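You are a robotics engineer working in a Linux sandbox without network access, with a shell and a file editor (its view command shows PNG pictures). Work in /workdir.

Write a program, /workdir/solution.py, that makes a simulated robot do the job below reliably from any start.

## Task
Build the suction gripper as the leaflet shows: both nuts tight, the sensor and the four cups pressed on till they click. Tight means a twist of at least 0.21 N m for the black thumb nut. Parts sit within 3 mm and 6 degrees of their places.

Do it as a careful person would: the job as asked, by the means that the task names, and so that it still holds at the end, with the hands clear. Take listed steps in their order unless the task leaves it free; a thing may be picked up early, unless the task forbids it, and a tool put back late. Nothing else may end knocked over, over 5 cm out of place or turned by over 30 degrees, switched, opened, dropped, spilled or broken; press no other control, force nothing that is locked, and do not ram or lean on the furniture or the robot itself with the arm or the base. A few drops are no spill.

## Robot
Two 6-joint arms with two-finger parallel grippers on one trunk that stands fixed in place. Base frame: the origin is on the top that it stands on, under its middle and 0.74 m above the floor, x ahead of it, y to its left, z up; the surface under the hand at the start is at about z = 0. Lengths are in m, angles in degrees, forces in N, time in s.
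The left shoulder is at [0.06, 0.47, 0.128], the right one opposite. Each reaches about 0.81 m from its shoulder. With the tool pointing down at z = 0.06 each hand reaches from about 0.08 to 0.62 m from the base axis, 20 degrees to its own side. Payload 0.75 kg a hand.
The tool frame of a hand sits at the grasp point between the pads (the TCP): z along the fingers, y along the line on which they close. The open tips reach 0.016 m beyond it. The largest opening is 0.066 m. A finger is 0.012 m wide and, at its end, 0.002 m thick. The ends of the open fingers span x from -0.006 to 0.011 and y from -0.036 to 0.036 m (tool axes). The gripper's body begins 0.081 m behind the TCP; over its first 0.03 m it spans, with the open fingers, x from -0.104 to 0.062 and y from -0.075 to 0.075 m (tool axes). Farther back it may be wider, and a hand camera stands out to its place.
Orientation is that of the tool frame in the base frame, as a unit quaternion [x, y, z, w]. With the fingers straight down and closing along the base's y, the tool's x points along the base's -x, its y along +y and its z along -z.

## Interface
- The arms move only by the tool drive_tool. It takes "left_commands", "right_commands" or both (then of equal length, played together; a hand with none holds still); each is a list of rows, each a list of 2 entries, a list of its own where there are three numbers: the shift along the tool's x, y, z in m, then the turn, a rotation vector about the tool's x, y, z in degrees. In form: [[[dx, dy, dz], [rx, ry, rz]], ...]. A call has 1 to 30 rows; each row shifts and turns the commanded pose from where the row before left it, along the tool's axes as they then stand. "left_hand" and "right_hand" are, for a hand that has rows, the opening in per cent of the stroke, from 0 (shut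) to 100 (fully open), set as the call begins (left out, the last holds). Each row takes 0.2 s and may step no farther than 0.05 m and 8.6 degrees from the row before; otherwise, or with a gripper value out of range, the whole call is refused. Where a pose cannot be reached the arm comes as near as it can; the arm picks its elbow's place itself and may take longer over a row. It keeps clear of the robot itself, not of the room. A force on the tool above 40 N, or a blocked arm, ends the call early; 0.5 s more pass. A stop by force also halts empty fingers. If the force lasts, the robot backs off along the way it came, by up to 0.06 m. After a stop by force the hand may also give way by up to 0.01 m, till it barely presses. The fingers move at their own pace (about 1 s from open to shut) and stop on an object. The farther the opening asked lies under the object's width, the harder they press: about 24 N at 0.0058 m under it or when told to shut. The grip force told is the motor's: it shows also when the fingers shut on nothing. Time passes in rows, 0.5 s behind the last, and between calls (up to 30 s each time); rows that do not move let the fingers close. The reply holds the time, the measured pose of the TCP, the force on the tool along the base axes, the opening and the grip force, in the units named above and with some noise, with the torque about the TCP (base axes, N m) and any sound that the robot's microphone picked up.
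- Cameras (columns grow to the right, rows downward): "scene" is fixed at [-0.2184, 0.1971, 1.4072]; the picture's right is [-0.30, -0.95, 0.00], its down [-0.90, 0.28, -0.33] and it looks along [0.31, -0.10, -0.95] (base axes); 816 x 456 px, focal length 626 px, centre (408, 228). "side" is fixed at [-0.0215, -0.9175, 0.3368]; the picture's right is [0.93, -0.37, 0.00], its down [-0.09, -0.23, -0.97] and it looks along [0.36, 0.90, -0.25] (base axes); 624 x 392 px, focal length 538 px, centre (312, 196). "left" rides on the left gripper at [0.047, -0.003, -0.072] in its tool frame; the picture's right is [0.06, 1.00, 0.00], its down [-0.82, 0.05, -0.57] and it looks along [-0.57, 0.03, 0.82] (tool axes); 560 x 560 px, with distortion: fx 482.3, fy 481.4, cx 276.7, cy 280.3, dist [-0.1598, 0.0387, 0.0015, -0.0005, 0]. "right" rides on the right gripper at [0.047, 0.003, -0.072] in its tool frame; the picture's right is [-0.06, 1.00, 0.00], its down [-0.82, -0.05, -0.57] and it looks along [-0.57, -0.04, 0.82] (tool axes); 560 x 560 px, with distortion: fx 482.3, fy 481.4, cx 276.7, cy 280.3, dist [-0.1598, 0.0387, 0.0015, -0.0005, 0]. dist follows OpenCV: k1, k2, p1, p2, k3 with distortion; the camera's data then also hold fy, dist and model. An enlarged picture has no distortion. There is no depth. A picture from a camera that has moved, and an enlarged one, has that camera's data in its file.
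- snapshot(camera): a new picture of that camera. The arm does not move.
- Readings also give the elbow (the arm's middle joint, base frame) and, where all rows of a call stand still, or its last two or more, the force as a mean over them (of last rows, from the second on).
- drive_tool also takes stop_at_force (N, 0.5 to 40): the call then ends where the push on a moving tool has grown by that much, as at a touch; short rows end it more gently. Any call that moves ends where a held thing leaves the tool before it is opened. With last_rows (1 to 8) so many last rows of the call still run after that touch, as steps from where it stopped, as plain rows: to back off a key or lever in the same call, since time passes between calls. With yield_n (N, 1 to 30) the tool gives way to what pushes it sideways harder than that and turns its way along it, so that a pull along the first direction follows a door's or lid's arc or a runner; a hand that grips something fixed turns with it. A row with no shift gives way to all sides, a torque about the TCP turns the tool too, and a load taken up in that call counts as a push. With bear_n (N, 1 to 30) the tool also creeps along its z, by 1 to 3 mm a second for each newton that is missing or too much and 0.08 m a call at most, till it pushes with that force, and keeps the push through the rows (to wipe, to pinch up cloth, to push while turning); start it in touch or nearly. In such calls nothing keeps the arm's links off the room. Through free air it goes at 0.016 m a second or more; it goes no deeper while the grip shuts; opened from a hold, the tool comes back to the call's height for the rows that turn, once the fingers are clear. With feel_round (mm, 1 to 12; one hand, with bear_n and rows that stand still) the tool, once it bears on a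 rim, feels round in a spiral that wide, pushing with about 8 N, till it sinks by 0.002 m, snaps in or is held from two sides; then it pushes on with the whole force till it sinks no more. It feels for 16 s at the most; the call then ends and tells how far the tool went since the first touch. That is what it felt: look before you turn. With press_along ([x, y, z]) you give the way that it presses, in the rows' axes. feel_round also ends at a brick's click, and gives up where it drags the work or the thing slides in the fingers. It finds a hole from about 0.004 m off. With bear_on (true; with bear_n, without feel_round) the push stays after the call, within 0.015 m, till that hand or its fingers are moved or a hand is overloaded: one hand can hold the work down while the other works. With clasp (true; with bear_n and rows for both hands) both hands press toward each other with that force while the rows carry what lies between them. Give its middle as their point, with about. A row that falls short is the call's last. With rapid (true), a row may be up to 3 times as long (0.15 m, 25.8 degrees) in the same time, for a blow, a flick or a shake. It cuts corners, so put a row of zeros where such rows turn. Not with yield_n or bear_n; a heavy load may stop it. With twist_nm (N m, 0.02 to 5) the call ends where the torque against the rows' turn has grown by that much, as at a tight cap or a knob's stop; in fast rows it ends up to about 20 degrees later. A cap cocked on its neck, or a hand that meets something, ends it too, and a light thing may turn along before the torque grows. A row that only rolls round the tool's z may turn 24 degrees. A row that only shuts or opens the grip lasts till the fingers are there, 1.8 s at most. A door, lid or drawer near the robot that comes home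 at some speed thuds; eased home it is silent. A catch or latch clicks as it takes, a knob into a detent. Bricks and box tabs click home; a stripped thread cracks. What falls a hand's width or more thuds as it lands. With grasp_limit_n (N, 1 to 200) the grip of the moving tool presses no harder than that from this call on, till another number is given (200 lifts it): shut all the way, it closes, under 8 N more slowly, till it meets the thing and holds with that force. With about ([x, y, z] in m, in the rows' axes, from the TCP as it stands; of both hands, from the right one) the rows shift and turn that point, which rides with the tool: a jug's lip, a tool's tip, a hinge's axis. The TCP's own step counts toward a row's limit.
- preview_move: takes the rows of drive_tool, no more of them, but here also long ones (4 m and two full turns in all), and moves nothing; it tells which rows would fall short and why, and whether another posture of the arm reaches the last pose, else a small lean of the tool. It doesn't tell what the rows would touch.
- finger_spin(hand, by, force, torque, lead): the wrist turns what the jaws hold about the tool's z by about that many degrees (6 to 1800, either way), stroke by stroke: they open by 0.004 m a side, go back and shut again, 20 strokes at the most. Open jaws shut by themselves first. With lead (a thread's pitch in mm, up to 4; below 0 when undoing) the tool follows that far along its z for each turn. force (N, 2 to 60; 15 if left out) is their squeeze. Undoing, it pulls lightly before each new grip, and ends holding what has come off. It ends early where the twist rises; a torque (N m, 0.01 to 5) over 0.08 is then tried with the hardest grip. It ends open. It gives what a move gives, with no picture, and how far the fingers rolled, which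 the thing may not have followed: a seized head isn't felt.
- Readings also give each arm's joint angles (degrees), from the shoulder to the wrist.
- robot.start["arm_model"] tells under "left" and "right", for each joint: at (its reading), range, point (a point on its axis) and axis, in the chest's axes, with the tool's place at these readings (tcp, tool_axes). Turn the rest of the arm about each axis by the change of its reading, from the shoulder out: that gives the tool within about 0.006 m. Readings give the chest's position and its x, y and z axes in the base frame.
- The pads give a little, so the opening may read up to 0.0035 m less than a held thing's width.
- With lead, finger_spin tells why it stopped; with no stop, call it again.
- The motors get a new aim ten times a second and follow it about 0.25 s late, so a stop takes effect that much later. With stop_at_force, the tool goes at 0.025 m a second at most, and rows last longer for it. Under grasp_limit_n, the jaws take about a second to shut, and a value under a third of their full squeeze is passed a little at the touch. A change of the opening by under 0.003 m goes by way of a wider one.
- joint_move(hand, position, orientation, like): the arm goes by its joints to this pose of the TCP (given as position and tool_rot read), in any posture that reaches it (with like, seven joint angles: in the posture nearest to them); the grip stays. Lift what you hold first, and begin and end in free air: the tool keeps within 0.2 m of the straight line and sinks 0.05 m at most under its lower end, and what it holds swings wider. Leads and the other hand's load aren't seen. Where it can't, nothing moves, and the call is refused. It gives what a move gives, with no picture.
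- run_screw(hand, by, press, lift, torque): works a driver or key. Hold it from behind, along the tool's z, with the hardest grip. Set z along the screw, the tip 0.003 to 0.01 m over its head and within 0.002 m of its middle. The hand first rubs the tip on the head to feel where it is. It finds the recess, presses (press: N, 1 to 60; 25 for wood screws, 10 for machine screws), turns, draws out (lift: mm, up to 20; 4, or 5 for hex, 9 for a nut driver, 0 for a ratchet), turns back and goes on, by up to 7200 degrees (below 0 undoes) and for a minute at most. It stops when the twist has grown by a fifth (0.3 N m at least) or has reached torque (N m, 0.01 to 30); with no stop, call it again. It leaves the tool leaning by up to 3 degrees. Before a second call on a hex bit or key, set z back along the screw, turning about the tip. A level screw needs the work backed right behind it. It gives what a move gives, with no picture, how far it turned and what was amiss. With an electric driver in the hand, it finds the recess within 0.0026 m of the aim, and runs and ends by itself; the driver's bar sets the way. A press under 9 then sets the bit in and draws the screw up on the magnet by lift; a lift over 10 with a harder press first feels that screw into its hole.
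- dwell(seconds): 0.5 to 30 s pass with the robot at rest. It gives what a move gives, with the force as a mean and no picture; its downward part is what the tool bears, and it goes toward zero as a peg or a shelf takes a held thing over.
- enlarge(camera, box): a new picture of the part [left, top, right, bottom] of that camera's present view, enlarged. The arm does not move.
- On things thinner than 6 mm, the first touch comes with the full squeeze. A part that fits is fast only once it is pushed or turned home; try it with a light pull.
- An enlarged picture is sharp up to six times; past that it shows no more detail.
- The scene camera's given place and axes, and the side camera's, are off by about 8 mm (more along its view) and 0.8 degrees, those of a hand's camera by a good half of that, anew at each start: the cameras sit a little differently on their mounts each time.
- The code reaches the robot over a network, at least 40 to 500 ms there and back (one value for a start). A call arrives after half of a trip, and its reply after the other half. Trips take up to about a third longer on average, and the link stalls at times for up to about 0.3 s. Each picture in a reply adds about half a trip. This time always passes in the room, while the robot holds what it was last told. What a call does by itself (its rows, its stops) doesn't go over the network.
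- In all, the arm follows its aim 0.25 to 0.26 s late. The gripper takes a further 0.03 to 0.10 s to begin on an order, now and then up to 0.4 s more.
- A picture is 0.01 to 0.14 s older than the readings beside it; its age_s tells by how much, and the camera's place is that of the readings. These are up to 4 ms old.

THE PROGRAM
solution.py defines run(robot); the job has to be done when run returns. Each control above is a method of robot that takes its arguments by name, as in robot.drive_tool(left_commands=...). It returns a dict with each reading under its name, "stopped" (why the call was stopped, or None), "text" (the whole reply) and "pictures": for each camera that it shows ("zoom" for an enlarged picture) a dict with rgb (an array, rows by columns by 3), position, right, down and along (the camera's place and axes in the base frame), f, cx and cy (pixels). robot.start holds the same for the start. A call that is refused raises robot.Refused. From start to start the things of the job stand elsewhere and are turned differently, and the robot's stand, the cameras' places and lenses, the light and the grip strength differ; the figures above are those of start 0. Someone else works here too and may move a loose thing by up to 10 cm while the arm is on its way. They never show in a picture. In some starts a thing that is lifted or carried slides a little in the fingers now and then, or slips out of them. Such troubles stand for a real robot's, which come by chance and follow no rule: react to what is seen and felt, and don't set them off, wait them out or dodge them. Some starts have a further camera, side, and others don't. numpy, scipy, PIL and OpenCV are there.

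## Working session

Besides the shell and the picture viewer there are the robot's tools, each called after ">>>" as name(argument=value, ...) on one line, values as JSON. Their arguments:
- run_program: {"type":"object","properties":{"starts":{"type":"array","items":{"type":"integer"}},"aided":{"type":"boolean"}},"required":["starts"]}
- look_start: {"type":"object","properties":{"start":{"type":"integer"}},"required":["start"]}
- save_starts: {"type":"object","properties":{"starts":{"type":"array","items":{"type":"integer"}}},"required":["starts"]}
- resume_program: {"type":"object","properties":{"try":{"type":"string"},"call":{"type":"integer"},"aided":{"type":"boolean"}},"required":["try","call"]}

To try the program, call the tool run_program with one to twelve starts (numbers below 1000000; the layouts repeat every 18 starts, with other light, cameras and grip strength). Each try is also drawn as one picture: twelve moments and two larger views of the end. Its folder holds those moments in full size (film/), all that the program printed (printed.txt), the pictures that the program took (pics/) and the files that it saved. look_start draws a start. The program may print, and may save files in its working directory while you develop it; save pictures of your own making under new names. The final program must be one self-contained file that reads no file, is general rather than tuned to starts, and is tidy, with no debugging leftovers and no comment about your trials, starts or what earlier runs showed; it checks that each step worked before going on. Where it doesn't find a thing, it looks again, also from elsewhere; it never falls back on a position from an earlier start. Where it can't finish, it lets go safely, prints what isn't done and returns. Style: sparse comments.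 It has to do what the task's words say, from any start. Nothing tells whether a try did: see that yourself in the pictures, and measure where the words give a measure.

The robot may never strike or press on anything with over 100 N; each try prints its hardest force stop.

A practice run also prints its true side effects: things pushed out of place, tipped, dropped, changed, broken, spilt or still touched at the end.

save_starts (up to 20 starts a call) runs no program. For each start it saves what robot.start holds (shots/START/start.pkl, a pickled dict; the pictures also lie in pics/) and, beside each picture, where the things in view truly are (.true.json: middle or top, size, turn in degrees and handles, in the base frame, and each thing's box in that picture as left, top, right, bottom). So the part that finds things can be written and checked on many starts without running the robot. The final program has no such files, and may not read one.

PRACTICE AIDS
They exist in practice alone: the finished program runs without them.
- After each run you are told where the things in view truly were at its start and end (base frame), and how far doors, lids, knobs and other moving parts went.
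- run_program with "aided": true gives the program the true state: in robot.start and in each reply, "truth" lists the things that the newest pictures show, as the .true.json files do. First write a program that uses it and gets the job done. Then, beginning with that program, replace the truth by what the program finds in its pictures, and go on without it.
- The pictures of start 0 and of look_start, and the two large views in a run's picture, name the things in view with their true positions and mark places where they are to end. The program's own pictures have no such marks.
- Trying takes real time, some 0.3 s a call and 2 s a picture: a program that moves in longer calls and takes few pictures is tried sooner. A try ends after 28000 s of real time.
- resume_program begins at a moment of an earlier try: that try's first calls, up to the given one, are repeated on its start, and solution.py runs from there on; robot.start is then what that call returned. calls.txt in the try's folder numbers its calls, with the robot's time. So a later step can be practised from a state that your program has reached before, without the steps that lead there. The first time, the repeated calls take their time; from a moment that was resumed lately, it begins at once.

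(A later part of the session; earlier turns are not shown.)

```bash
cd /workdir/dev; cat ../runs/029_start75/log.txt | cut -c1-220 | head -70; cat p8_cell.py
```

```text
   0.0  {'OPENBLAS_NUM_THREADS': '1', 'OMP_NUM_THREADS': '1'} 2
   0.0   set_up
  13.4    observe M(0.10,826,6,False)
  18.5    observe M(0.09,595,6,False)
  24.5    observe M(0.12,810,24,False)
  29.1    observe M(0.08,845,2,False)
  33.8    observe M(0.13,430,11,False)
  50.3    observe M(0.06,727,5,False)
  55.4    observe M(0.07,604,5,False)
  61.8    observe M(0.06,845,6,False)
  66.7    observe M(0.06,645,6,False)
  71.5    observe M(0.06,538,6,False)
  87.0    observe M(0.08,854,3,False)
  91.9    observe M(0.13,501,8,False)
  98.2    observe M(0.10,817,9,False)
 103.2    observe M(0.09,822,7,False)
 108.3    observe M(0.07,898,11,False)
 123.1    observe M(0.05,857,2,False)
 128.2    observe M(0.07,501,4,False)
 134.4    observe M(0.07,861,8,False)
 139.6    observe M(0.06,677,4,False)
 144.6    observe M(0.08,592,2,False)
 152.0    !! set_up Hopeless('the body is not to be found') ['set_up:1597']
 152.0  finish


# ---------------------------------------------------------------- the table as last seen

PARKING = (0.30, 0.42, 0.29)
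PLACES = np.array([p for p in itertools.product(np.arange(-0.025, 0.6, 0.025), np.arange(-0.525, 0.54, 0.025), [0.0])])


class Seat:
    """A place for a part on the body, or on the part in another seat."""

    def __init__(self, kind, offset, host=None):
        self.kind, self.offset, self.host = kind, offset, host
        self.filled = self.done = False

    def pose(self):
        return self.offset if self.host is None else self.host.pose() @ self.offset


def leaflet_steps():
    arms = [Seat(CROSS_ARM, pose(about_z(90 * DEG), (x, 0, 0.06))) for x in (-0.07, 0.07)]
    return [arms, [Seat(NUT, shift(x, 0, 0.076)) for x in (-0.07, 0.07)], [Seat(SENSOR, shift(z=0.062))],
            *([Seat(kind, shift(x, 0, z), arm) for arm in arms for x in (-0.068, 0.068)]
              for kind, z in ((SPRING, 0.016), (CUP, 0.045)))]


def solids_of(things):
    return sum((model.solids.moved(T) for model, T in things), Solids())


def upright(T, height=0.0):
    return pose(about_z(bearing(T[:3, 0])), (*T[:2, 3], height))


class Cell:
    """The arms, and what their cameras have seen of the things round them."""

    def __init__(self, robot):
        self.robot, self.ear = robot, Ear()
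        self.arms = [Arm(robot, self.ear, "left"), Arm(robot, self.ear, "right")]
        self.steps = leaflet_steps()
        self.seats = sum(self.steps, [])
        self.calibration = self.leaflet = None
        self.boards, self.loose, self.dropped = [], [], []
        self.last_seen = dict.fromkeys(KINDS, np.array([0.3, 0, 0]))

    def body(self):
        return self.calibration.body()

    def assembly(self, seats):
        model = Model(BODY.spacing).join(BODY, np.eye(4))
        for seat in seats:
            model.join(seat.kind.model, seat.pose(), edges=seat.kind is CROSS_ARM)
        return model

    def fill(self, seat, filled=True):
        seat.filled = filled
        self.calibration.model = self.assembly(seat for seat in self.seats if seat.filled)

    def fixtures(self):
        return [(STAND, np.eye(4)), (LEAFLET, self.leaflet), (self.calibration.model, self.body())]

    def things(self, without=None):
        return self.fixtures() + self.boards + [(part.kind.model, part.T) for part in self.loose if part is not without]

    def other(self, arm):
        return self.arms[arm is self.arms[0]]

    def room(self, arm, without=None):
        other = self.other(arm)
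        points = [apply(T, model.skin) for model, T in self.things(without)]
        points.append(apply(other.tool(self.parking(other)), HAND_SKIN))
        return Room(arm, np.vstack(points), solids_of(self.fixtures()), max(0.61, self.leaflet[0, 3] + 0.1))

    def parking(self, arm):
        return backward(pose(tool_frame(-12 * DEG * arm.side), np.multiply(PARKING, (1, arm.side, 1))), arm.shoulder)

    def move(self, arm, goal, opening=None):
        """Takes an arm to a posture by a free way, once the other one is parked."""
        other = self.other(arm)
        if np.abs(other.q - self.parking(other)).max() > 5 * DEG:
            self.travel(other, self.parking(other))
        arm.goal, other.goal = goal, None
        self.travel(arm, goal, opening)

    def travel(self, arm, goal, opening=None):
        if not in_range(goal):
            raise Trouble("out of reach")
        self.other(arm).aim = None
        for _ in range(2):
            reply = arm.travel(self.room(arm).route(goal, max(arm.opening, opening or 0)), opening=opening)
            if np.linalg.norm(arm.tool()[:3, 3] - arm.tool(goal)[:3, 3]) < 15 * MM:
                return
            if reply["stopped"]:
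                break
            arm.aim = None
        raise Trouble("the %s arm did not arrive" % arm.name)

    def park(self):
        for arm in self.arms:
            self.travel(arm, self.parking(arm))

    def look_at(self, point, distance, arms=None, opening=WIDEST, **wishes):
        """Brings the handiest camera over a point and takes a picture."""
        choices = [(self.room(arm).viewpoint(point, distance, **wishes), arm) for arm in arms or self.arms]
        choices = [(choice, arm) for choice, arm in choices if choice]
        if not choices:
            raise Trouble("no clear view")
        (_, q), arm = min(choices, key=lambda c: c[0][0] + 2 * np.linalg.norm(point - c[1].shoulder)
                          + 0.5 * np.linalg.norm(point - c[1].tool()[:3, 3]))
        self.move(arm, q, opening)
        return arm, arm.view()

    def scene(self):
        return View(self.ear.hear(self.robot.snapshot(camera="scene"))["pictures"]["scene"])

    def set_up(self):
        """Parks the arms, finds the body and the leaflet, and calibrates both arms on the body."""
        for arm in self.arms:
            arm.take_aim(self.parking(arm))
        wrong = []
        for _ in range(4):
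            scene = self.scene()
            self.leaflet = scan([scene], LEAFLET, (0.38, 0.72), (-0.25, 0.25), np.arange(-12, 13, 2) * DEG, 5 * MM)[0][1]
            found = scan([scene], BODY, (0.05, 0.55), (-0.3, 0.3), np.arange(0, 180, 6) * DEG, 5 * MM)
            seen = next((T for _, T in found if all(np.linalg.norm(difference(T, other) / POSE_UNITS) > 20 for other in wrong)),
                        found[0][1])
            self.calibration = Calibration(self.arms, np.r_[seen[:2, 3], bearing(seen[:3, 0])])
            try:
                views = sum(map(self.calibrate, self.arms), [])
                break
            except Trouble:
                wrong.append(seen)
                self.park()
        else:
            raise Hopeless("the body is not to be found")
        for arm, q, view in views:
            view.camera = arm.tool(q) @ arm.mount
        x, y = (self.leaflet + self.body() - seen)[:2, 3]
        self.leaflet = scan([view for *_, view in views], LEAFLET, (x - 0.055, x + 0.03), (y - 0.025, y + 0.025),
                            bearing(self.leaflet[:3, 0]) + np.arange(-4, 5, 2) * DEG, 3 * MM)[0][1]

    def calibrate(self, arm):
        """Looks at the body from several sides; gives three pictures that show it, with the arm's readings."""
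        views = []
        for swing, tilt, opening in ((0, 0, WIDEST), (45, 25, 0.035), (-50, 0, WIDEST), (20, 15, 0.035), (-25, 25, WIDEST)):
            top = self.body()[:3, 3] + 0.1 * Z
            _, view = self.look_at(top, 0.21, [arm], opening, tilt=tilt * DEG,
                                   azimuth=bearing(top - arm.shoulder) + swing * DEG)
            arm.see_fingers(view)
            arm.mask_fingers(view)
            if self.calibration.observe(arm, view).good:
                self.note_table(arm, view)
                views.append((arm, arm.q, view))
            if len(views) == 3:
                return views
        raise Trouble("the body is not where it seemed to be")

    def note_table(self, arm, view):
        """Gathers the table's colour as this arm's camera renders it."""
        pixels = view.pixels(PLACES)
        seen = view.shows(pixels) & ~solids_of(self.fixtures()).hide(view.camera[:3, 3], PLACES)
        columns, rows = pixels[seen].astype(int).T
        arm.table_tones += list(tones(view)[1:, rows, columns].T)

    def sweep(self, middle, distance=0.37):
        """Pictures that cover the table, the places nearest a point first."""
        solids = solids_of(self.fixtures())
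        places = PLACES + 0.02 * Z
        places = places[solids.distance(places) > 0.015]
        places = places[(places[:, 0] < self.leaflet[0, 3] - 0.09) | (np.abs(places[:, 1] - self.leaflet[1, 3]) > 0.21)]
        while len(places) > 10:
            crowd = spatial.cKDTree(places).query_ball_point(places, 0.15, return_length=True)
            point = places[(crowd * np.exp(-2 * np.linalg.norm(places - middle, axis=1))).argmax()]
            places = places[np.linalg.norm(places - point, axis=1) > 0.16 * distance]
            try:
                arm, view = self.look_at(point, distance)
            except Trouble:
                continue
            arm.mask_fingers(view)
            eye = view.camera[:3, 3]
            covered = (np.hypot(*(places - eye)[:, :2].T) < eye[2]) & ~solids.hide(eye, places)
            for offset in 0.02 * circle(4):
                covered &= view.shows(view.pixels(places + offset))
            places, middle = places[~covered], point
            yield arm, view

    def explore(self):
        """Looks over the whole table for the boards and the parts."""
        views = list(self.sweep(np.array([0.3, -0.45, 0])))
        for arm, view in views:
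            self.note_table(arm, view)
        evidence = sum(on_map(view, self.signs(arm, view)["board"], BOARD) for arm, view in views)
        evidence /= sum(on_map(view, 1, BOARD) for _, view in views) + 0.2
        for model, T in self.fixtures()[1:]:
            evidence[footprint(apply(T, model.skin))] = 0
        self.boards = []
        for model, T in find_boards(evidence * on_table(GRID)):
            self.boards.append((model, max((T, T @ pose(about_z(np.pi))), key=lambda turned: sum(
                self.fit_board(view, model, turned)[1] for _, view in views))))
        for arm, view in views:
            self.survey(arm, view)

    def search(self, kind):
        """Looks about, from afar and then from closer by, till a part of this kind shows up."""
        for distance in (0.34, 0.26):
            for arm, view in self.sweep(self.last_seen[kind], distance):
                self.survey(arm, view)
                for part in [part for part in self.loose if part.kind is kind]:
                    if part in self.loose and self.inspect(part) and part.kind is kind:
                        return [part]
        raise Hopeless("no %s is to be found" % kind.name)

    def signs(self, arm, view):
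        return colours(view, np.median(arm.table_tones, 0))

    def fit_board(self, view, model, T):
        """A board's pose as this view has it, and the number of its edge points that bear it out."""
        match = fit_on_table(view, model, T, solids_of(self.fixtures()), 3, 1.5)
        good = match.count > 90 and match.support > 0.3
        return upright(match.T) if good else T, match.count * match.support

    def survey(self, arm, view):
        """Brings the list of loose parts up to date with a picture."""
        self.boards = [(model, self.fit_board(view, model, T)[0]) for model, T in self.boards]
        signs, solids = self.signs(arm, view), solids_of(self.fixtures() + self.boards)
        found = find_parts(view, signs, self.boards, solids)
        solids += solids_of((part.kind.model, part.T) for part in found)
        unseen = list(self.loose)
        for new in found:
            twins = [old for old in unseen if old.kind.colour == new.kind.colour and old.gap(new.middle()) < 4 * MM]
            if twins:
                old = min(twins, key=lambda old: np.linalg.norm(old.middle() - new.middle()))
                unseen.remove(old)
                if new.quality > 0.7 * old.quality:
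                    old.kind, old.T, old.quality = new.kind, new.T, new.quality
            else:
                self.loose.append(new)
        eye = view.camera[:3, 3]
        for old in unseen:
            if np.hypot(*(old.middle() - eye)[:2]) < eye[2] and share_shown(view, old, solids) > 0.9:
                evidence = on_map(view, signs[old.kind.colour])
                if overlay(evidence, cast(eye, apply(old.T, old.kind.patch)), 5 * MM)[0] < 0.15:
                    self.forget(old)

    def forget(self, part):
        self.loose.remove(part)
        self.last_seen[part.kind] = part.middle()

    def inspect(self, part, arm=None):
        """Takes a close look at a part, or two that agree if it does not stand; tells whether it is still there."""
        axes = []
        for swing in (0, 70, -70, 140):
            part.quality = 0.0
            azimuth = bearing(part.middle() - (arm or self.arms[int(part.middle()[1] < 0)]).shoulder) + swing * DEG
            arm, view = self.look_at(part.middle(), 0.25 if part.kind is CROSS_ARM else 0.2, arm and [arm],
                                     azimuth=azimuth, tilt=(-4 + 10 * len(axes)) * DEG)
            arm.mask_fingers(view)
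            self.survey(arm, view)
            if part not in self.loose:
                return False
            if part.quality:
                axis = part.T[:3, 2]
                if axis[2] > 0.97 or any((abs if part.kind is SPRING else float)(axis @ other) > 0.97 for other in axes):
                    return True
                axes.append(axis)
        if not part.quality:
            self.forget(part)
        return part in self.loose

    def free_spots(self, part):
        """Roomy places on the table: the handiest for each arm, and for both."""
        points = np.vstack([apply(T, model.skin) for model, T in [*self.things(), (self.assembly(self.seats), self.body())]])
        room = spatial.cKDTree(points[points[:, 2] < 0.2, :2]).query(PLACES[:, :2])[0]
        room *= solids_of(self.things()).distance(PLACES + 5 * MM * Z) > 0
        room -= np.ptp(part.kind.patch[:, 0]) / 2
        spans = np.array([np.linalg.norm((PLACES - arm.shoulder)[:, :2], axis=1) for arm in self.arms])
        merit = np.where(room > 0.025, np.minimum(room, 0.09), -9) - 0.05 * np.linalg.norm(PLACES - part.middle(), axis=1)
        merit -= np.maximum(np.abs(PLACES[:, 1]) - 0.45, 0) + np.maximum(PLACES[:, 0] - 0.52, 0) + np.maximum(0.08 - PLACES[:, 0], 0)
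        spots = []
        for awkward in [*np.abs(spans - 0.37) * 0.3] * 2 + [np.maximum(spans.max(0) - 0.5, 0)] * 2:
            best = (merit - awkward).argmax()
            if merit[best] > -1:
                spots.append(PLACES[best])
                merit = np.where(np.linalg.norm(PLACES - PLACES[best], axis=1) < 0.06, -9, merit)
        return spots
```

View /workdir/runs/029_start75/film.png

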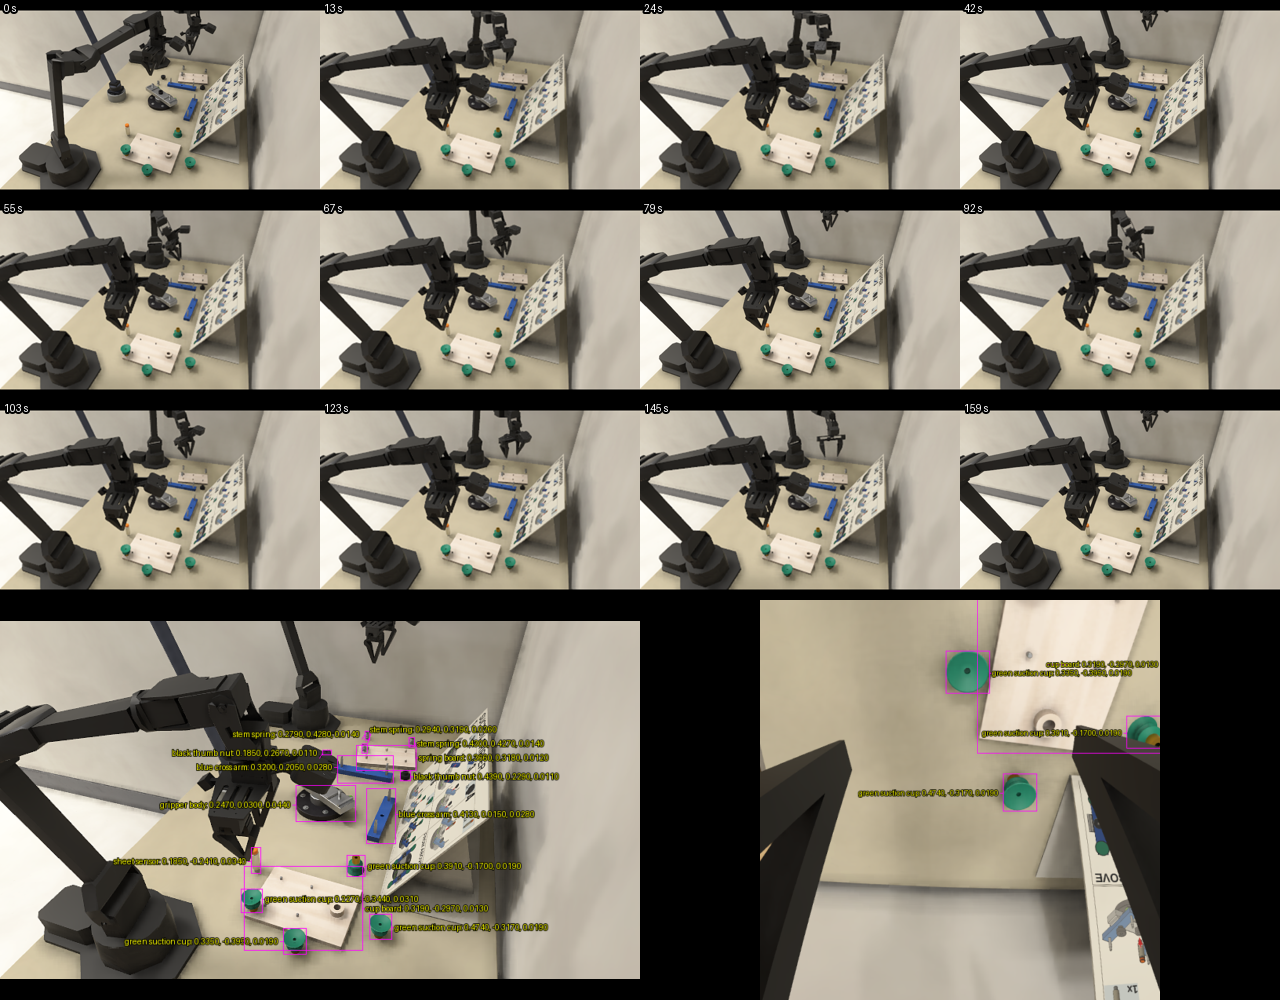

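```bash
cd /workdir/dev; ls ../runs/029_start75 ../runs/029_start75/pics | head -60; cat p3_vision.py; cat lib.py
```

```text
../runs/029_start75:
calls.txt
film
film.png
log.txt
pics
printed.txt
replies.pkl
solution.py
views.pkl

../runs/029_start75/pics:
000_left.json
000_left.png
000_right.json
000_right.png
000_scene.json
000_scene.png
000_side.json
000_side.png
003_scene.json
003_scene.png
006_left.json
006_left.png
009_left.json
009_left.png
012_left.json
012_left.png
014_left.json
014_left.png
017_left.json
017_left.png
022_scene.json
022_scene.png
026_left.json
026_left.png
029_left.json
029_left.png
032_left.json
032_left.png
034_left.json
034_left.png
037_left.json
037_left.png
042_scene.json
042_scene.png
046_left.json
046_left.png
049_left.json
049_left.png
052_left.json
052_left.png
054_left.json
054_left.png
057_left.json
057_left.png
062_scene.json
062_scene.png
066_left.json
066_left.png


# ---------------------------------------------------------------- pictures

def grown(mask, radius):
    return cv2.dilate(mask.astype(np.uint8), cv2.getStructuringElement(cv2.MORPH_ELLIPSE, (2 * radius + 1,) * 2)) > 0


def doubled(normals):
    nx, ny = normals.T
    return np.c_[nx * nx - ny * ny, 2 * nx * ny]


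class View:
    """One picture, with the means to match model edges in it."""

    def __init__(self, picture):
        self.rgb = picture["rgb"]
        self.size = np.array(self.rgb.shape[1::-1])
        self.K = np.array([[picture["f"], 0, picture["cx"] - 0.5],
                           [0, picture.get("fy", picture["f"]), picture["cy"] - 0.5], [0, 0, 1]])
        if "dist" in picture:
            maps = cv2.initUndistortRectifyMap(self.K, np.array(picture["dist"], float), None, self.K,
                                               self.rgb.shape[1::-1], cv2.CV_32FC1)
            self.rgb = cv2.remap(self.rgb, *maps, cv2.INTER_CUBIC, borderMode=cv2.BORDER_REPLICATE)
        u, _, v = np.linalg.svd(np.c_[picture["right"], picture["down"], picture["along"]])
        self.camera = pose(u @ v, picture["position"])
        self.free = np.ones(self.rgb.shape[:2], bool)

    @functools.lru_cache(maxsize=1)
    def gradients(self):
        lab = cv2.GaussianBlur(cv2.cvtColor(self.rgb.astype(np.float32) / 255, cv2.COLOR_RGB2Lab), (0, 0), 0.8)
        return cv2.Sobel(lab, cv2.CV_32F, 1, 0, scale=1 / 8), cv2.Sobel(lab, cv2.CV_32F, 0, 1, scale=1 / 8)

    def project(self, points):
        """Pixels of points given in the camera's frame."""
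        return points[:, :2] / np.maximum(points[:, 2:], MM) * self.K.diagonal()[:2] + self.K[:2, 2]

    def pixels(self, points):
        return self.project(apply(inverse(self.camera), np.atleast_2d(points)))

    def on_level(self, pixels, height):
        pixels = np.atleast_2d(pixels)
        rays = np.c_[pixels, np.ones(len(pixels))] @ (self.camera[:3, :3] @ np.linalg.inv(self.K)).T
        return self.camera[:3, 3] + rays * (height - self.camera[2, 3]) / np.minimum(rays[:, 2:], -0.05)

    def shadow(self, points):
        """The pixels that the hull of points in the camera's frame covers."""
        mask = np.zeros(self.free.shape, np.uint8)
        points = points[points[:, 2] > 0.005]
        if len(points):
            hull = cv2.convexHull(self.project(points).round().astype(np.int32))
            cv2.fillConvexPoly(mask, hull, 1)
        return mask > 0

    def ignore(self, mask, margin=3):
        self.free &= ~grown(mask, margin)
        self.field.cache_clear()

    def shows(self, pixels, margin=3):
        inside = ((pixels > margin) & (pixels < self.size - 1 - margin)).all(1)
        u, v = np.where(inside[:, None], pixels, 0).round().astype(int).T
        return inside & self.free[v, u]

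    def visible(self, model, T, blockers=None):
        """Points and tangents of the model's edges that show when it is at T in the camera's frame."""
        eye = inverse(T)[:3, 3]
        points, tangents = model.outline(eye)
        seen = apply(T, points)
        keep = self.shows(self.project(seen)) & (seen[:, 2] > 0.01)
        keep[keep] = ~model.solids.hide(eye, points[keep])
        if blockers:
            keep[keep] = ~blockers.hide(np.zeros(3), seen[keep])
        return points[keep], tangents[keep]

    def normals(self, T, points, tangents):
        pixels = self.project(apply(T, points))
        along = unit(self.project(apply(T, points + 1e-4 * tangents)) - pixels)
        return pixels, along[:, ::-1] * (1, -1)

    def edges_near(self, pixels, normals, reach):
        """Offsets and strengths of the edges that cross each normal."""
        steps = np.arange(-reach - 1, reach + 1.5)
        u, v = np.moveaxis(pixels[:, None] + normals[:, None] * steps[:, None], 2, 0).astype(np.float32)
        gx, gy = (cv2.remap(g, u, v, cv2.INTER_LINEAR) for g in self.gradients())
        nx, ny = normals.T[:, :, None, None].astype(np.float32)
        across = np.sqrt(np.square(gx * nx + gy * ny).sum(2))
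        along = np.sqrt(np.square(gx * ny - gy * nx).sum(2))[:, 1:-1]
        before, here, after = across[:, :-2], across[:, 1:-1], across[:, 2:]
        peak = (here >= before) & (here > after) & (here > 0.7) & (along < 0.6 * here)
        offsets = steps[1:-1] + 0.5 * (before - after) / np.minimum(before - 2 * here + after, -1e-6)
        return np.where(peak, offsets, 0), np.where(peak, here / (here + 2.5), 0)

    @functools.lru_cache(maxsize=3)
    def field(self, blur):
        """The direction of the edges near each pixel, as the cosine and sine of twice its angle."""
        gx, gy = self.gradients()
        xx, yy, xy = (gx ** 2).sum(2), (gy ** 2).sum(2), (gx * gy).sum(2)
        field = np.dstack([xx - yy, 2 * xy]) * (self.free / (xx + yy + 6))[..., None].astype(np.float32)
        return cv2.GaussianBlur(field, (0, 0), blur)

    def shift_scores(self, pixels, normals, step, reach):
        """How well the edges agree with the picture for every shift, in steps of so many pixels."""
        field = np.ascontiguousarray(self.field(0.7 * step)[::step, ::step])
        cells = (pixels / step).round().astype(int)
        lo, r = cells.min(0), int(np.ceil(reach / step))
        template = np.zeros((*(cells.max(0) - lo + 1)[::-1], 2), np.float32)
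        np.add.at(template, tuple((cells - lo).T[::-1]), doubled(normals))
        move = np.float32([[1, 0, r - lo[0]], [0, 1, r - lo[1]]])
        window = cv2.warpAffine(field, move, tuple(int(n) + 2 * r for n in template.shape[1::-1]),
                                flags=cv2.INTER_NEAREST)
        return cv2.matchTemplate(window, template, cv2.TM_CCORR) / len(pixels)


class Match:
    """A model fitted to a picture: its pose in the camera's frame and how well the edges bear it out."""

    def __init__(self, T, x, information, support, count):
        self.T, self.x, self.information, self.support, self.count = T, x, information, support, count
        self.score = support - 0.004 * (x @ x)


def slopes(view, T, modes, points):
    """Pixel motion of the points for a unit of each mode, a nudge in the camera's frame."""
    seen = apply(T, points)
    base = view.project(seen)
    return np.stack([view.project(seen + 1e-3 * (m[:3] + np.cross(m[3:], seen - T[:3, 3]))) - base
                     for m in modes.T], 2) * 1e3


def refine(view, edges, T, modes, x, widths):
    """Pulls the edge points onto the picture's edges within ever narrower widths."""
    prior = np.eye(len(x))
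    for width in widths:
        now = nudge(T, modes @ x)
        pixels, normals = view.normals(now, *edges)
        J = np.einsum("nik,ni->nk", slopes(view, now, modes, edges[0]), normals)
        offsets, strengths = view.edges_near(pixels, normals, int(2.5 * width + 1.5))
        change = np.zeros(len(x))
        for _ in range(4):
            miss = offsets - (J @ change)[:, None]
            likely = strengths * np.exp(-0.5 * (miss / width) ** 2)
            share = likely / (likely.sum(1, keepdims=True) + 0.15) / (width ** 2 + 3)
            information = J.T @ (J * share.sum(1, keepdims=True))
            change += np.linalg.solve(information + prior, J.T @ (share * miss).sum(1) - x - change)
        x = x + change
    return Match(nudge(T, modes @ x), x, information, likely.max(1).mean(), len(pixels))


def locate(view, model, T, modes, blockers=None):
    """Finds the model near the pose T; each column of modes is one standard deviation of that pose."""
    edges = view.visible(model, T, blockers)
    count = modes.shape[1]
    if len(edges[0]) < 12:
        return Match(T, np.zeros(count), np.zeros((count, count)), 0.0, 0)
    J = slopes(view, T, modes, edges[0])
    slide = J.mean(0)
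    spread = slide @ slide.T + np.eye(2)
    bend = (J - slide).reshape(-1, count) / np.sqrt(len(J))
    to_modes = np.linalg.solve(slide.T @ slide + 4 * bend.T @ bend + np.eye(count), slide.T)
    bends = np.linalg.svd(bend, compute_uv=False)
    step = 2 if bends[0] < 4 else 3
    reach = min(3 * np.sqrt(np.linalg.eigvalsh(spread)[1]) + step, 150)
    rng = np.random.default_rng(0)
    guesses = []
    for trial in range(int(min(np.prod(1 + bends / 2.5), 40))):
        x = rng.normal(size=count) * (trial > 0)
        x -= to_modes @ slide @ x
        scores = view.shift_scores(*view.normals(nudge(T, modes @ x), *edges), step, reach)
        moves = (np.indices(scores.shape)[::-1].reshape(2, -1).T - len(scores) // 2) * step
        scores = scores.ravel() - 0.004 * (moves @ np.linalg.inv(spread) * moves).sum(1)
        for _ in range(2):
            best = scores.argmax()
            guesses.append((scores[best], x + to_modes @ moves[best]))
            scores[np.abs(moves - moves[best]).max(1) < 2.5 * step] = -1
    guesses.sort(key=lambda guess: -guess[0])
    few = tuple(e[::1 + len(e) // 350] for e in edges)
    match = max((refine(view, few, T, modes, x, (3, 2, 1.3)) for _, x in guesses[:5]), key=lambda m: m.score)
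    for scale in (5, 3):
        # Leave a wrong local fit along the directions that the picture pins least.
        values, vectors = np.linalg.eigh(match.information + np.eye(count))
        kicks = [side * vectors[:, k] * min(3 * scale / np.sqrt(values[k]), 1.5)
                 for k in range(min(count, 3)) for side in (-1, 1)]
        match = max([match] + [refine(view, few, T, modes, match.x + kick, (2, 1.3)) for kick in kicks],
                    key=lambda m: m.score)
    edges = view.visible(model, match.T, blockers)
    if len(edges[0]) < 12:
        return Match(T, np.zeros(count), np.zeros((count, count)), 0.0, 0)
    return refine(view, edges, T, modes, match.x, (1.5, 1.0))


def scan(views, model, xs, ys, yaws, step):
    """Tries a model at every place and turn of a grid on the table; gives scores and poses, the best first."""
    shape = (int(np.ptp(xs) / step) + 1, int(np.ptp(ys) / step) + 1)
    middle = np.array([np.mean(xs), np.mean(ys), 0])
    eye = np.mean([view.camera[:3, 3] for view in views], 0) - middle + Z
    layers = [np.dstack([v.field(0.5 * step * v.K[0, 0] / v.camera[2, 3]), v.free.astype(np.float32)]) for v in views]
    found = []
    for yaw in yaws:
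        R = about_z(yaw)
        keep = np.flatnonzero(~model.solids.hide(eye @ R, model.points))
        keep = keep[::1 + len(keep) // (250 if len(views) == 1 else 70)]
        points, tangents = model.points[keep] @ R.T, model.tangents[keep] @ R.T
        total = np.zeros((len(points), *shape[::-1], 2), np.float32)
        for view, layer in zip(views, layers):
            to_camera = inverse(view.camera)
            normals = doubled(view.normals(to_camera, points * Z + view.on_level(view.size * (0.5, 0.35), 0), tangents)[1])
            for point, normal, sums in zip(points, normals, total):
                H = view.K @ np.c_[to_camera[:3, :2] * step, apply(to_camera, point + (xs[0], ys[0], 0))]
                seen = cv2.warpPerspective(layer, H, shape, flags=cv2.INTER_NEAREST | cv2.WARP_INVERSE_MAP)
                sums += cv2.transform(seen, np.array([[*normal, 0], [0, 0, 1]]))
        scores = (total[..., 0] / np.maximum(total[..., 1], 1)).mean(0)
        row, column = np.unravel_index(scores.argmax(), scores.shape)
        found.append((scores.max(), pose(R, (xs[0] + column * step, ys[0] + row * step, 0))))
    return sorted(found, key=lambda entry: -entry[0])
import os
os.environ['OMP_NUM_THREADS']='1'; os.environ['OPENBLAS_NUM_THREADS']='1'
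import glob,pickle,time,sys,json
for _f in sorted(glob.glob('/workdir/dev/p[0-9]_*.py')): exec(compile(open(_f).read(),_f,'exec'))
cv2.setNumThreads(1)
from util import sheet,crop,plot
np.set_printoptions(suppress=True,linewidth=200,precision=2)
def draw(v,items,scale=1,img=None,col=(255,0,0),blockers=None):
    img=cv2.resize(v.rgb,None,fx=scale,fy=scale,interpolation=cv2.INTER_CUBIC) if img is None else img
    for model,T in items:
        P,t=v.visible(model,T,blockers)
        if len(P):
            for u in (v.project(apply(T,P))+0.5)*scale-0.5: cv2.circle(img,tuple(int(a) for a in (u*16).round()),12 if scale<2 else 16,col,-1,cv2.LINE_AA,4)
    return img
U6=np.repeat([MM,DEG],3)
X=np.eye(3)[0]
def wrap(angle, period=2 * np.pi): return (angle + period / 2) % period - period / 2
```

```bash
cd /workdir/dev; cat p2_models.py p7_find.py
```

```text
# ---------------------------------------------------------------- the things

def body_model():
    m = Model(2.5, 6)
    m.lathe([(70, 0), (70, 16)], rings=[1], sides=40)
    m.lathe([(29.5, 16), (29.5, 40)], rings=[0])
    m.box((-99.7, -24.6, 40), (99.7, 24.6, 59.7))
    m.cover(box_skin((-65, -48, 17), (65, 48, 45), 8))
    m.lathe([(11.85, 59.7), (11.85, 74)])
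    m.ring(6.35, 74)
    for k in range(6):
        m.ring(7.25, 18.8, *54.1 * heading((30 + 60 * k) * DEG)[:2])
    for side in (-1, 1):
        m.lathe([(4, 59.7), (4, 86), (3, 87)], 70 * side, rings=[2], sides=8)
        for foot, way in ((54.4, -1), (85.7, 1)):
            section = [(foot + way * dx, z) for dx, z in ((0, 59.7), (0, 62.6), (2, 65.6), (7.9, 65.6), (7.9, 59.7))]
            for x, z in section:
                m.line((side * x, -24.6, z), (side * x, 24.6, z))
            for (x, z) in section[1:3]:
                lo, hi = sorted((side * x, side * section[3][0]))
                m.box((lo, -24.6, 59.7), (hi, 24.6, z), edges=False)
    return m


def cross_arm_model():
    m = Model(2.0, 5)
    m.box((-85, -15, 0), (85, 15, 16))
    m.ring(4.8, 16)
    for side in (-1, 1):
        m.lathe([(3.85, 16), (3.85, 44.6), (3, 44.6), (3, 53.4), (1.8, 54.6)], 68 * side, rings=[0, 1, 4], sides=8)
    return m


def turned_model(spacing, profile, rings, holes=()):
    m = Model(spacing)
    m.lathe(profile, rings=rings, sides=24)
    for hole in holes:
        m.ring(*hole)
    return m


def spring_model():
    """A tube whose rims lie at the mean height of the first and the last coil."""
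    m = turned_model(1.0, [(7.1, 0), (7.1, 28)], [], itertools.product((5.45, 7.1), (1.8, 26.2)))
    wall = Solids([box_planes(np.array([5.45, -1.8, 1.8]) * MM, np.array([6.85, 1.8, 26.2]) * MM)])
    m.solids = sum((wall.moved(pose(about_z(a))) for a in np.arange(12) * 30 * DEG), Solids())
    m.flanks[0][[3, 5]] = 1.8 * MM, 26.2 * MM
    return m


def knob_model():
    """The thumb nut's head with its twelve flats, of which two face x and two face y."""
    m = Model(1.2)
    m.lathe([(15, 10), (15, 22)], rings=[], sides=12)
    m.ring(4.3, 22)
    rim = 15 * circle(24)[1::2]
    for (a, b), z in itertools.product(zip(rim, np.roll(rim, 1, 0)), (10, 22)):
        m.line(a + z * Z, b + z * Z)
    return m


def board_model(length, width, pegs):
    m = Model(3, 6)
    m.box((-length / 2, -width / 2, 0), (length / 2, width / 2, BOARD / MM))
    for x, y, radius, top in pegs:
        m.lathe([(radius, BOARD / MM), (radius, top)], x, y, rings=[1], sides=8)
    return m


def leaflet_model():
    """The leaflet on its easel, facing -x, with the frames round its pictures."""
    m = Model(5, 14)
    foot, top, heel = np.array([(-91, 0, 8), (58, 0, 265), (96.5, 0, 0)])
    half, slope = 210 * Y, unit(top - foot)
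    hull = [p + half * side for p in (foot, top, heel, -heel) for side in (-1, 1)]
    m.solids.planes.append(hull_planes(np.array(hull) * MM))
    for p in (-heel, foot + 128 * slope, foot + 256 * slope, top):
        m.line(p - half, p + half)
    for y in (-210, -100, 0, 100, 210):
        m.line(foot + y * Y, foot + 256 * slope + y * Y)
    for p in np.vstack([-heel, steps(foot, top, m.grain), steps(heel, top, 2 * m.grain)]):
        m.cover(steps(p - half, p + half, m.grain))
    return m


def stand_model():
    """The camera's pole and the feet of both arms."""
    m = Model(10, 12)
    m.lathe([(54, 0), (54, 95), (32, 100), (32, 600)])
    for side in (-1, 1):
        m.lathe([(105, 0), (105, 22), (55, 22), (55, 170)], 60, 470 * side)
    return m


Grip = collections.namedtuple("Grip", "G point width angle cost")


def grips(width, height, angles, pad=(4.5, 0, 12.5), slides=(0,)):
    """Pinches a part at a height, the tool at these angles to its axis; G is the part's pose in the tool's frame."""
    found = []
    for angle, slide in itertools.product(angles, slides):
        R = tool_frame(0, angle * DEG)
        G = inverse(pose(R, (np.array([slide, 0, height]) - R @ pad) * MM))
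        cost = 0.3 * (min(abs(angle), 180 - abs(angle)) / 45) ** 2 + abs(slide) / 20
        found.append(Grip(G, np.array(pad) * MM, width * MM, angle * DEG, cost))
    return found


class Kind:
    """A sort of part: its shape, the heights between which it has its colour, its resting leans and its grips.

    Travel is the way from the first touch to its seat; fitting is the best grip angle for that, and its leeway.
    Each stage of that way is a depth to aim for, and the least depth that shows that the part has gone on.
    """

    def __init__(self, name, model, colour, band, leans, holds, travel, stages, fitting, spins=24, two_ended=False):
        self.name, self.model, self.colour, self.grips = name, model, colour, holds
        offs = np.array([grip.angle / DEG - fitting[0] for grip in holds]) / fitting[1]
        self.fitting_costs = np.where(np.abs(offs) < 1, 1.5 * offs ** 2, np.inf)
        self.leans, self.travel, self.stages = np.array(leans) * DEG, travel * MM, np.array(stages) * MM
        self.spins = [pose(about_z(a)) for a in np.arange(spins) * 2 * np.pi / spins]
        self.height = model.skin[:, 2].max()
        self.middle = self.height / 2 * Z
        if two_ended:
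            self.spins += [pose(about_y(np.pi), 2 * self.middle) @ spin for spin in self.spins]
        patch = model.skin[np.abs(model.skin[:, 2] / MM - np.mean(band)) < np.ptp(band) / 2 + 0.1]
        self.patch = patch[spatial.ConvexHull(patch).vertices]

    def resting(self, place, slant=0.0, azimuth=0.0):
        """Its pose with the middle over a place and the lowest point level with it."""
        R = about_z(azimuth) @ about_y(slant)
        return pose(R, np.r_[(place - R @ self.middle)[:2], place[2] - (self.model.skin @ R[2]).min()])

    def attitudes(self, turns):
        """The leans and azimuths that it can rest at, with so many azimuths where they matter."""
        if len(self.spins) == 2:
            return [(0, a) for a in np.arange(turns) * np.pi / turns]
        return [(slant, a) for slant in self.leans
                for a in np.arange(turns if np.sin(slant) > 0.1 else 1) * 2 * np.pi / turns]


BOARD = 12 * MM
BODY, KNOB, LEAFLET, STAND = body_model(), knob_model(), leaflet_model(), stand_model()
SPRING_BOARD = board_model(180, 110, [(x, y, 4, 24) for x in (-60, 0, 60) for y in (-30, 30)])
CUP_BOARD = board_model(200, 140, [(x, y, 3, 24) for x in (-70, 0) for y in (-37.5, 37.5)] + [(70, 0, 13, 26)])
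HOLDER = np.vstack([15 * circle(12) + (70, 0, z) for z in (12, 26)]) * MM
FROM_TOP, FROM_BOTTOM = range(-60, 61, 10), [side * a for side in (-1, 1) for a in (125, 130, 140, 150, 160, 180)]
CROSS_ARM = Kind("cross arm", cross_arm_model(), "blue", (0, 16), [0],
                 grips(30, 10.5, (-25, -12, 0, 12), (4.2, 0, 13), (-15, 0, 15)), 27, [(6, 3.5)], (0, 110), spins=2)
NUT = Kind("thumb nut", turned_model(1.2, [(8.1, 0), (8.1, 10), (14.75, 10), (14.75, 22)], [0, 2, 3], [(4.3, 0), (4.3, 22)]),
           "dark", (0, 22), [0, 56, 90, 180],
           grips(29.5, 12, [0], (0.5, 0, 9)) + grips(29.5, 14.5, [a for a in FROM_TOP if a])
           + grips(29.5, 13.5, FROM_BOTTOM + [-110, -90, -75, 75, 90, 110]), 11, [(6, 2)], (0, 1))
# The sensor and the cups are fitted with the camera seeing their side, a spring with it looking down the bore.
SENSOR = Kind("sensor", turned_model(1.5, [(6, 0), (6, 12.5), (8.85, 12.5), (8.85, 57.7), (8.4, 60.1), (8.4, 67.7)],
                                     [0, 2, 3, 4, 5]),
              "orange", (60, 68), [0, 90, 180], grips(18, 47, [*FROM_TOP, -90, 90]) + grips(18, 24, FROM_BOTTOM),
              12, [(6, 3.5), (14, 8)], (20, 31))
SPRING = Kind("spring", spring_model(), "dark", (0, 28), [0, 90],
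              grips(15, 19, FROM_TOP) + grips(15, 14, (-90, -75, 75, 90)), 39, [(6, 3.5), (18, 14)], (-28, 13), two_ended=True)
CUP = Kind("cup", turned_model(1.4, [(8.95, 0), (8.95, 11.8), (15.7, 17.7), (12, 22), (15.5, 26.4), (12, 30), (20, 37)],
                               [0, 1, 2, 4, 6], [(3.2, 0)]),
           "green", (14, 37), [0, 73, 180],
           grips(40, 36.5, [*FROM_TOP, -75, 75], (4, 0, 9.5)) + grips(18, 4.5, FROM_BOTTOM),
           10, [(6, 3.5), (12, 6)], (22, 45))
KINDS, CLICKING = (CROSS_ARM, CUP, SENSOR, NUT, SPRING), (SENSOR, CUP)

FINGER_EDGES = np.array([(17.3, 21.2, -25), (9.75, 0.1, 17.2), (-0.5, -0.1, 16.55), (-19.35, 5.2, -35)])
FINGER_HULL = np.vstack([FINGER_EDGES, corners((0, 0, 16), (10, 2, 17)), corners((-25, 6, -75), (27, 26, -46))])
# The gripper's rail, camera, motor and wrist as boxes in the tool's frame.
BULK = np.array([[(-22, -75, -96), (24, 75, -74)], [(20, -12, -90), (60, 12, -72)],
                 [(-107, -25, -136), (-30, 25, -92)], [(-36, -32, -220), (28, 32, -85)]]) * MM


def finger_points(points, opening, side):
    return (points * MM + Y * opening / 2) * (1, side, 1)


def fingers_model(opening):
    m = Model(1.5)
    for side in (-1, 1):
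        points = finger_points(FINGER_EDGES, opening, side) / MM
            m.line(a, b)
        m.solids.planes.append(hull_planes(finger_points(FINGER_HULL, opening, side)))
    return m


HAND_SKIN = np.vstack([box_skin(*box, 20 * MM) for box in [*BULK, np.array([(-20, -58, -75), (20, 58, 17)]) * MM]])


# ---------------------------------------------------------------- finding things on the table

CELL = 1.5 * MM
GRID = np.dstack(np.meshgrid(np.arange(-0.12, 0.72, CELL), np.arange(-0.62, 0.62, CELL), 0.0)).astype(np.float32)


class Part:
    """A part with its pose: on the table, in the tool's frame while held, in the body's frame once fitted."""

    def __init__(self, kind, T, quality=0.0):
        self.kind, self.T, self.quality = kind, T, quality
        self.failures = 0

    def middle(self):
        return apply(self.T, self.kind.middle)

    def gap(self, point):
        """How far a point lies outside the box round the part."""
        skin, local = self.kind.model.skin, apply(inverse(self.T), point)
        return np.maximum(skin.min(0) - local, local - skin.max(0)).max()


def on_table(places):
    return (np.abs(places[..., :2] - (0.28, 0)) < (0.32, 0.545)).all(-1)


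def on_map(view, image, height=0.0):
    """An image of this view as it lies on a level; zero where the view tells nothing."""
    to_camera = inverse(view.camera)
    H = view.K @ np.c_[to_camera[:3, :2] * CELL, apply(to_camera, GRID[0, 0] + height * Z)]
    laid = cv2.warpPerspective(np.float32(image * view.free), H, GRID.shape[1::-1],
                               flags=cv2.INTER_LINEAR | cv2.WARP_INVERSE_MAP)
    rays = GRID - np.float32(view.camera[:3, 3])
    ahead = rays @ np.float32(view.camera[:3, 2]) > 0.03
    return laid * (ahead & (np.hypot(rays[..., 0], rays[..., 1]) < 1.5 * view.camera[2, 3]))


def cast(eye, points):
    """Where points seem to lie on the table."""
    return eye + (points - eye) * eye[2] / np.maximum(eye[2] - points[:, 2:], 0.02)


def overlay(evidence, outline, reach, rim=4):
    """Slides an outline over a map of signs; gives its best score, which is 1 for a full fit, and that shift."""
    cells = ((outline - GRID[0, 0])[:, :2] / CELL).round().astype(np.int32)
    lo, r = cells.min(0) - rim, int(reach / CELL)
    inside = np.zeros((cells.max(0) - lo + rim + 1)[::-1], np.uint8)
    cv2.fillConvexPoly(inside, cv2.convexHull(cells - lo), 1)
    around = grown(inside, rim) & (inside == 0)
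    template = np.float32(0.65 * inside / inside.sum() - 0.35 * around / around.sum())
    window = cv2.warpAffine(evidence, np.float32([[1, 0, r - lo[0]], [0, 1, r - lo[1]]]),
                            tuple(int(n) + 2 * r for n in inside.shape[::-1]), flags=cv2.INTER_NEAREST)
    _, score, _, best = cv2.minMaxLoc(cv2.matchTemplate(window, template, cv2.TM_CCORR))
    return score, np.r_[np.subtract(best, r) * CELL, 0]


def tones(view):
    """Brightness, redness and blueness, as logarithms."""
    r, g, b = np.moveaxis(np.log(cv2.GaussianBlur(view.rgb.astype(np.float32), (0, 0), 1) + 4), 2, 0)
    return np.array([(r + g + b) / 3, r - g, b - g])


def colours(view, tint):
    """Signs that tell which pixels have a part's or a board's colour; tint is the table's redness and blueness."""
    bright, red, blue = tones(view) - np.float32([0, *tint])[:, None, None]
    size = int(0.06 * view.K[0, 0] / view.camera[2, 3])
    around = cv2.morphologyEx(bright, cv2.MORPH_CLOSE, np.ones((size, size), np.uint8))
    dim = around - bright
    pink = cv2.GaussianBlur(blue + 0.4 * red, (0, 0), 1.5)
    grey = (np.abs(red) < 0.18) & (np.abs(blue - 0.1) < 0.25)
    dark = np.uint8(grey & (dim > 0.3) & (pink > 0.02))
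    masks = {"blue": (blue > 0.22) & (red < -0.16), "green": (red < -0.35) & (np.abs(blue + 0.1) < 0.28),
             "orange": (red > 0.2) & (blue < -0.12) & (red > -0.33 * blue),
             "dark": cv2.morphologyEx(dark, cv2.MORPH_CLOSE, np.ones((size // 14, size // 14), np.uint8))}
    signs = {colour: 2.0 * mask - 1 for colour, mask in masks.items()}
    signs["board"] = np.clip(pink / 0.03 - 1.2, -1, 1) * (grey & (dim < 0.6))
    return signs


def find_boards(evidence):
    """The poses of both boards on a map of signs, each up to a half turn."""
    found = []
    for model in (CUP_BOARD, SPRING_BOARD):
        choices = []
        for yaw in np.arange(0, 180, 3) * DEG:
            T = pose(about_z(yaw), (0.3, 0, 0))
            score, move = overlay(evidence, apply(T, model.skin), 0.5, 8)
            choices.append((score, shift(*move) @ T))
        score, T = max(choices, key=lambda choice: choice[0])
        if score > 0.35:
            found.append((model, T))
            evidence = np.where(footprint(apply(T, model.skin)), 0, evidence)
    return found


def footprint(points):
    cells = ((points - GRID[0, 0])[:, :2] / CELL).round().astype(np.int32)
    return cv2.fillConvexPoly(np.zeros(GRID.shape[:2], np.uint8), cv2.convexHull(cells), 1) > 0


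def levels(boards, place):
    """The heights of what may lie under a place."""
    gap = min([model.solids.distance(apply(inverse(T), [place * (1, 1, 0) + BOARD / 2 * Z]))[0] for model, T in boards],
              default=1)
    return [0.0] if gap > 5 * MM else [BOARD] if gap < -5 * MM else [0.0, BOARD]


def fit_on_table(view, model, T, solids, across=2.5, yaw=8):
    """Fits a thing that rests near the pose T; the match's pose is given in the base frame."""
    to_camera = inverse(view.camera)
    modes = np.kron(np.eye(2), to_camera[:3, :3]) * [across, across, 1.2, 1.5, 1.5, yaw] * POSE_UNITS
    match = locate(view, model, to_camera @ T, modes, solids.moved(to_camera))
    match.T = view.camera @ match.T
    return match


def share_shown(view, part, solids):
    points = apply(part.T, part.kind.patch * 0.9 + part.kind.patch.mean(0) * 0.1)
    points = np.vstack([points, (points + points[::-1]) / 2])
    return (view.shows(view.pixels(points)) & ~solids.hide(view.camera[:3, 3], points, 2 * MM)).mean()


def find_parts(view, signs, boards, solids):
    """The parts that a view shows; solids are the fixed things that may hide them."""
    eye, found = view.camera[:3, 3], []
    clear = np.ones(GRID.shape[:2], np.float32)
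    for colour in dict.fromkeys(kind.colour for kind in KINDS):
        kinds = [kind for kind in KINDS if kind.colour == colour]
        evidence = on_map(view, signs[colour])
        for model, T in boards:
            if model is CUP_BOARD and colour == "dark":
                evidence[footprint(cast(eye, apply(T, HOLDER)))] = 0
        spots, tried = peaks(evidence * clear), np.zeros((0, 3))
        while len(spots := spots[(spatial.distance.cdist(spots, tried) > 9 * MM).all(1)]):
            spot = spots[-1]
            tried = np.vstack([tried, spot])
            part = explain(view, evidence * clear, spot, kinds, boards, solids)
            if part:
                found.append(part)
                solids = solids + part.kind.model.solids.moved(part.T)
                outline = part.kind.patch if part.kind is CROSS_ARM else part.kind.model.skin
                clear[footprint(cast(eye, apply(part.T, outline)))] = 0
                spots = peaks(evidence * clear)
    return found


def peaks(evidence):
    """The spots where a colour lies thickest, the thickest last."""
    strength = cv2.GaussianBlur(np.maximum(evidence, 0), (0, 0), 3)
    tops = (strength > 0.45) & (strength >= cv2.dilate(strength, np.ones((9, 9))))
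    return GRID[tops][np.argsort(strength[tops])]


def guesses(view, evidence, spot, kinds, boards, solids):
    """Resting poses that would put a part's colour at a spot of the map, the likeliest first."""
    eye, found = view.camera[:3, 3], []
    for kind, height in itertools.product(kinds, (0.0, BOARD)):
        for slant, azimuth in kind.attitudes(18 if kind is CROSS_ARM else 12):
            T = kind.resting(height * Z, slant, azimuth)
            middle = apply(T, kind.patch.mean(0))
            place = spot + (eye - spot) * middle[2] / eye[2]
            T = shift(*(place - middle)) @ T
            if on_table(place) and height in levels(boards, apply(T, kind.middle)) and not solids.hide(eye, place[None])[0]:
                score, move = overlay(evidence, cast(eye, apply(T, kind.patch)), 0.45 * np.ptp(kind.patch[:, 0]))
                found.append((score, kind, slant, shift(*move * (1 - place[2] / eye[2])) @ T))
    least = max([0.33] + [guess[0] - 0.3 for guess in found])
    ranked = []
    for score, kind, slant, T in found:
        edges = view.visible(kind.model, inverse(view.camera) @ T) if score > least else [[]]
        if len(edges[0]) > 12:
            agreement = view.shift_scores(*view.normals(inverse(view.camera) @ T, *edges), 2, 2.2 / eye[2]).max()
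            ranked.append((0.5 * score + agreement + 0.05 * (slant == 0), kind, slant, T))
    return [guess[1:] for guess in sorted(ranked, key=lambda guess: -guess[0])]


def explain(view, evidence, spot, kinds, boards, solids):
    """The part that best accounts for a patch of colour, which seems to lie at a spot; or None."""
    eye, best, least, tries = view.camera[:3, 3], None, 0, collections.Counter()
    enough = 0.555 if eye[2] < 0.27 else 0.6
    for kind, slant, T in guesses(view, evidence, spot, kinds, boards, solids):
        tries[kind, slant] += 1
        if tries[kind, slant] <= 2 + (slant > 0) and not (least > 1.02 and slant > 0):
            match = fit_on_table(view, kind.model, T, solids, 1.3 if kind is SPRING and tries[kind, slant] == 1 else 2.5)
            score = overlay(evidence, cast(eye, apply(match.T, kind.patch)), CELL)[0]
            merit, bonus = match.score + 0.5 * score, 0.06 * (slant == 0)
            inside = solids.distance(apply(match.T, kind.model.skin)).min() < -5 * MM
            if merit > max(least - bonus, enough) and match.support > 0.28 and score > 0.33 and not inside:
                sight = eye - apply(match.T, kind.middle)
                best, least = Part(kind, match.T, score * sight[2] ** 2 / np.linalg.norm(sight) ** 3), merit + bonus
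    if best and share_shown(view, best, solids) > (0.4 if best.kind is CROSS_ARM else 0.8):
        return best
    return None
```

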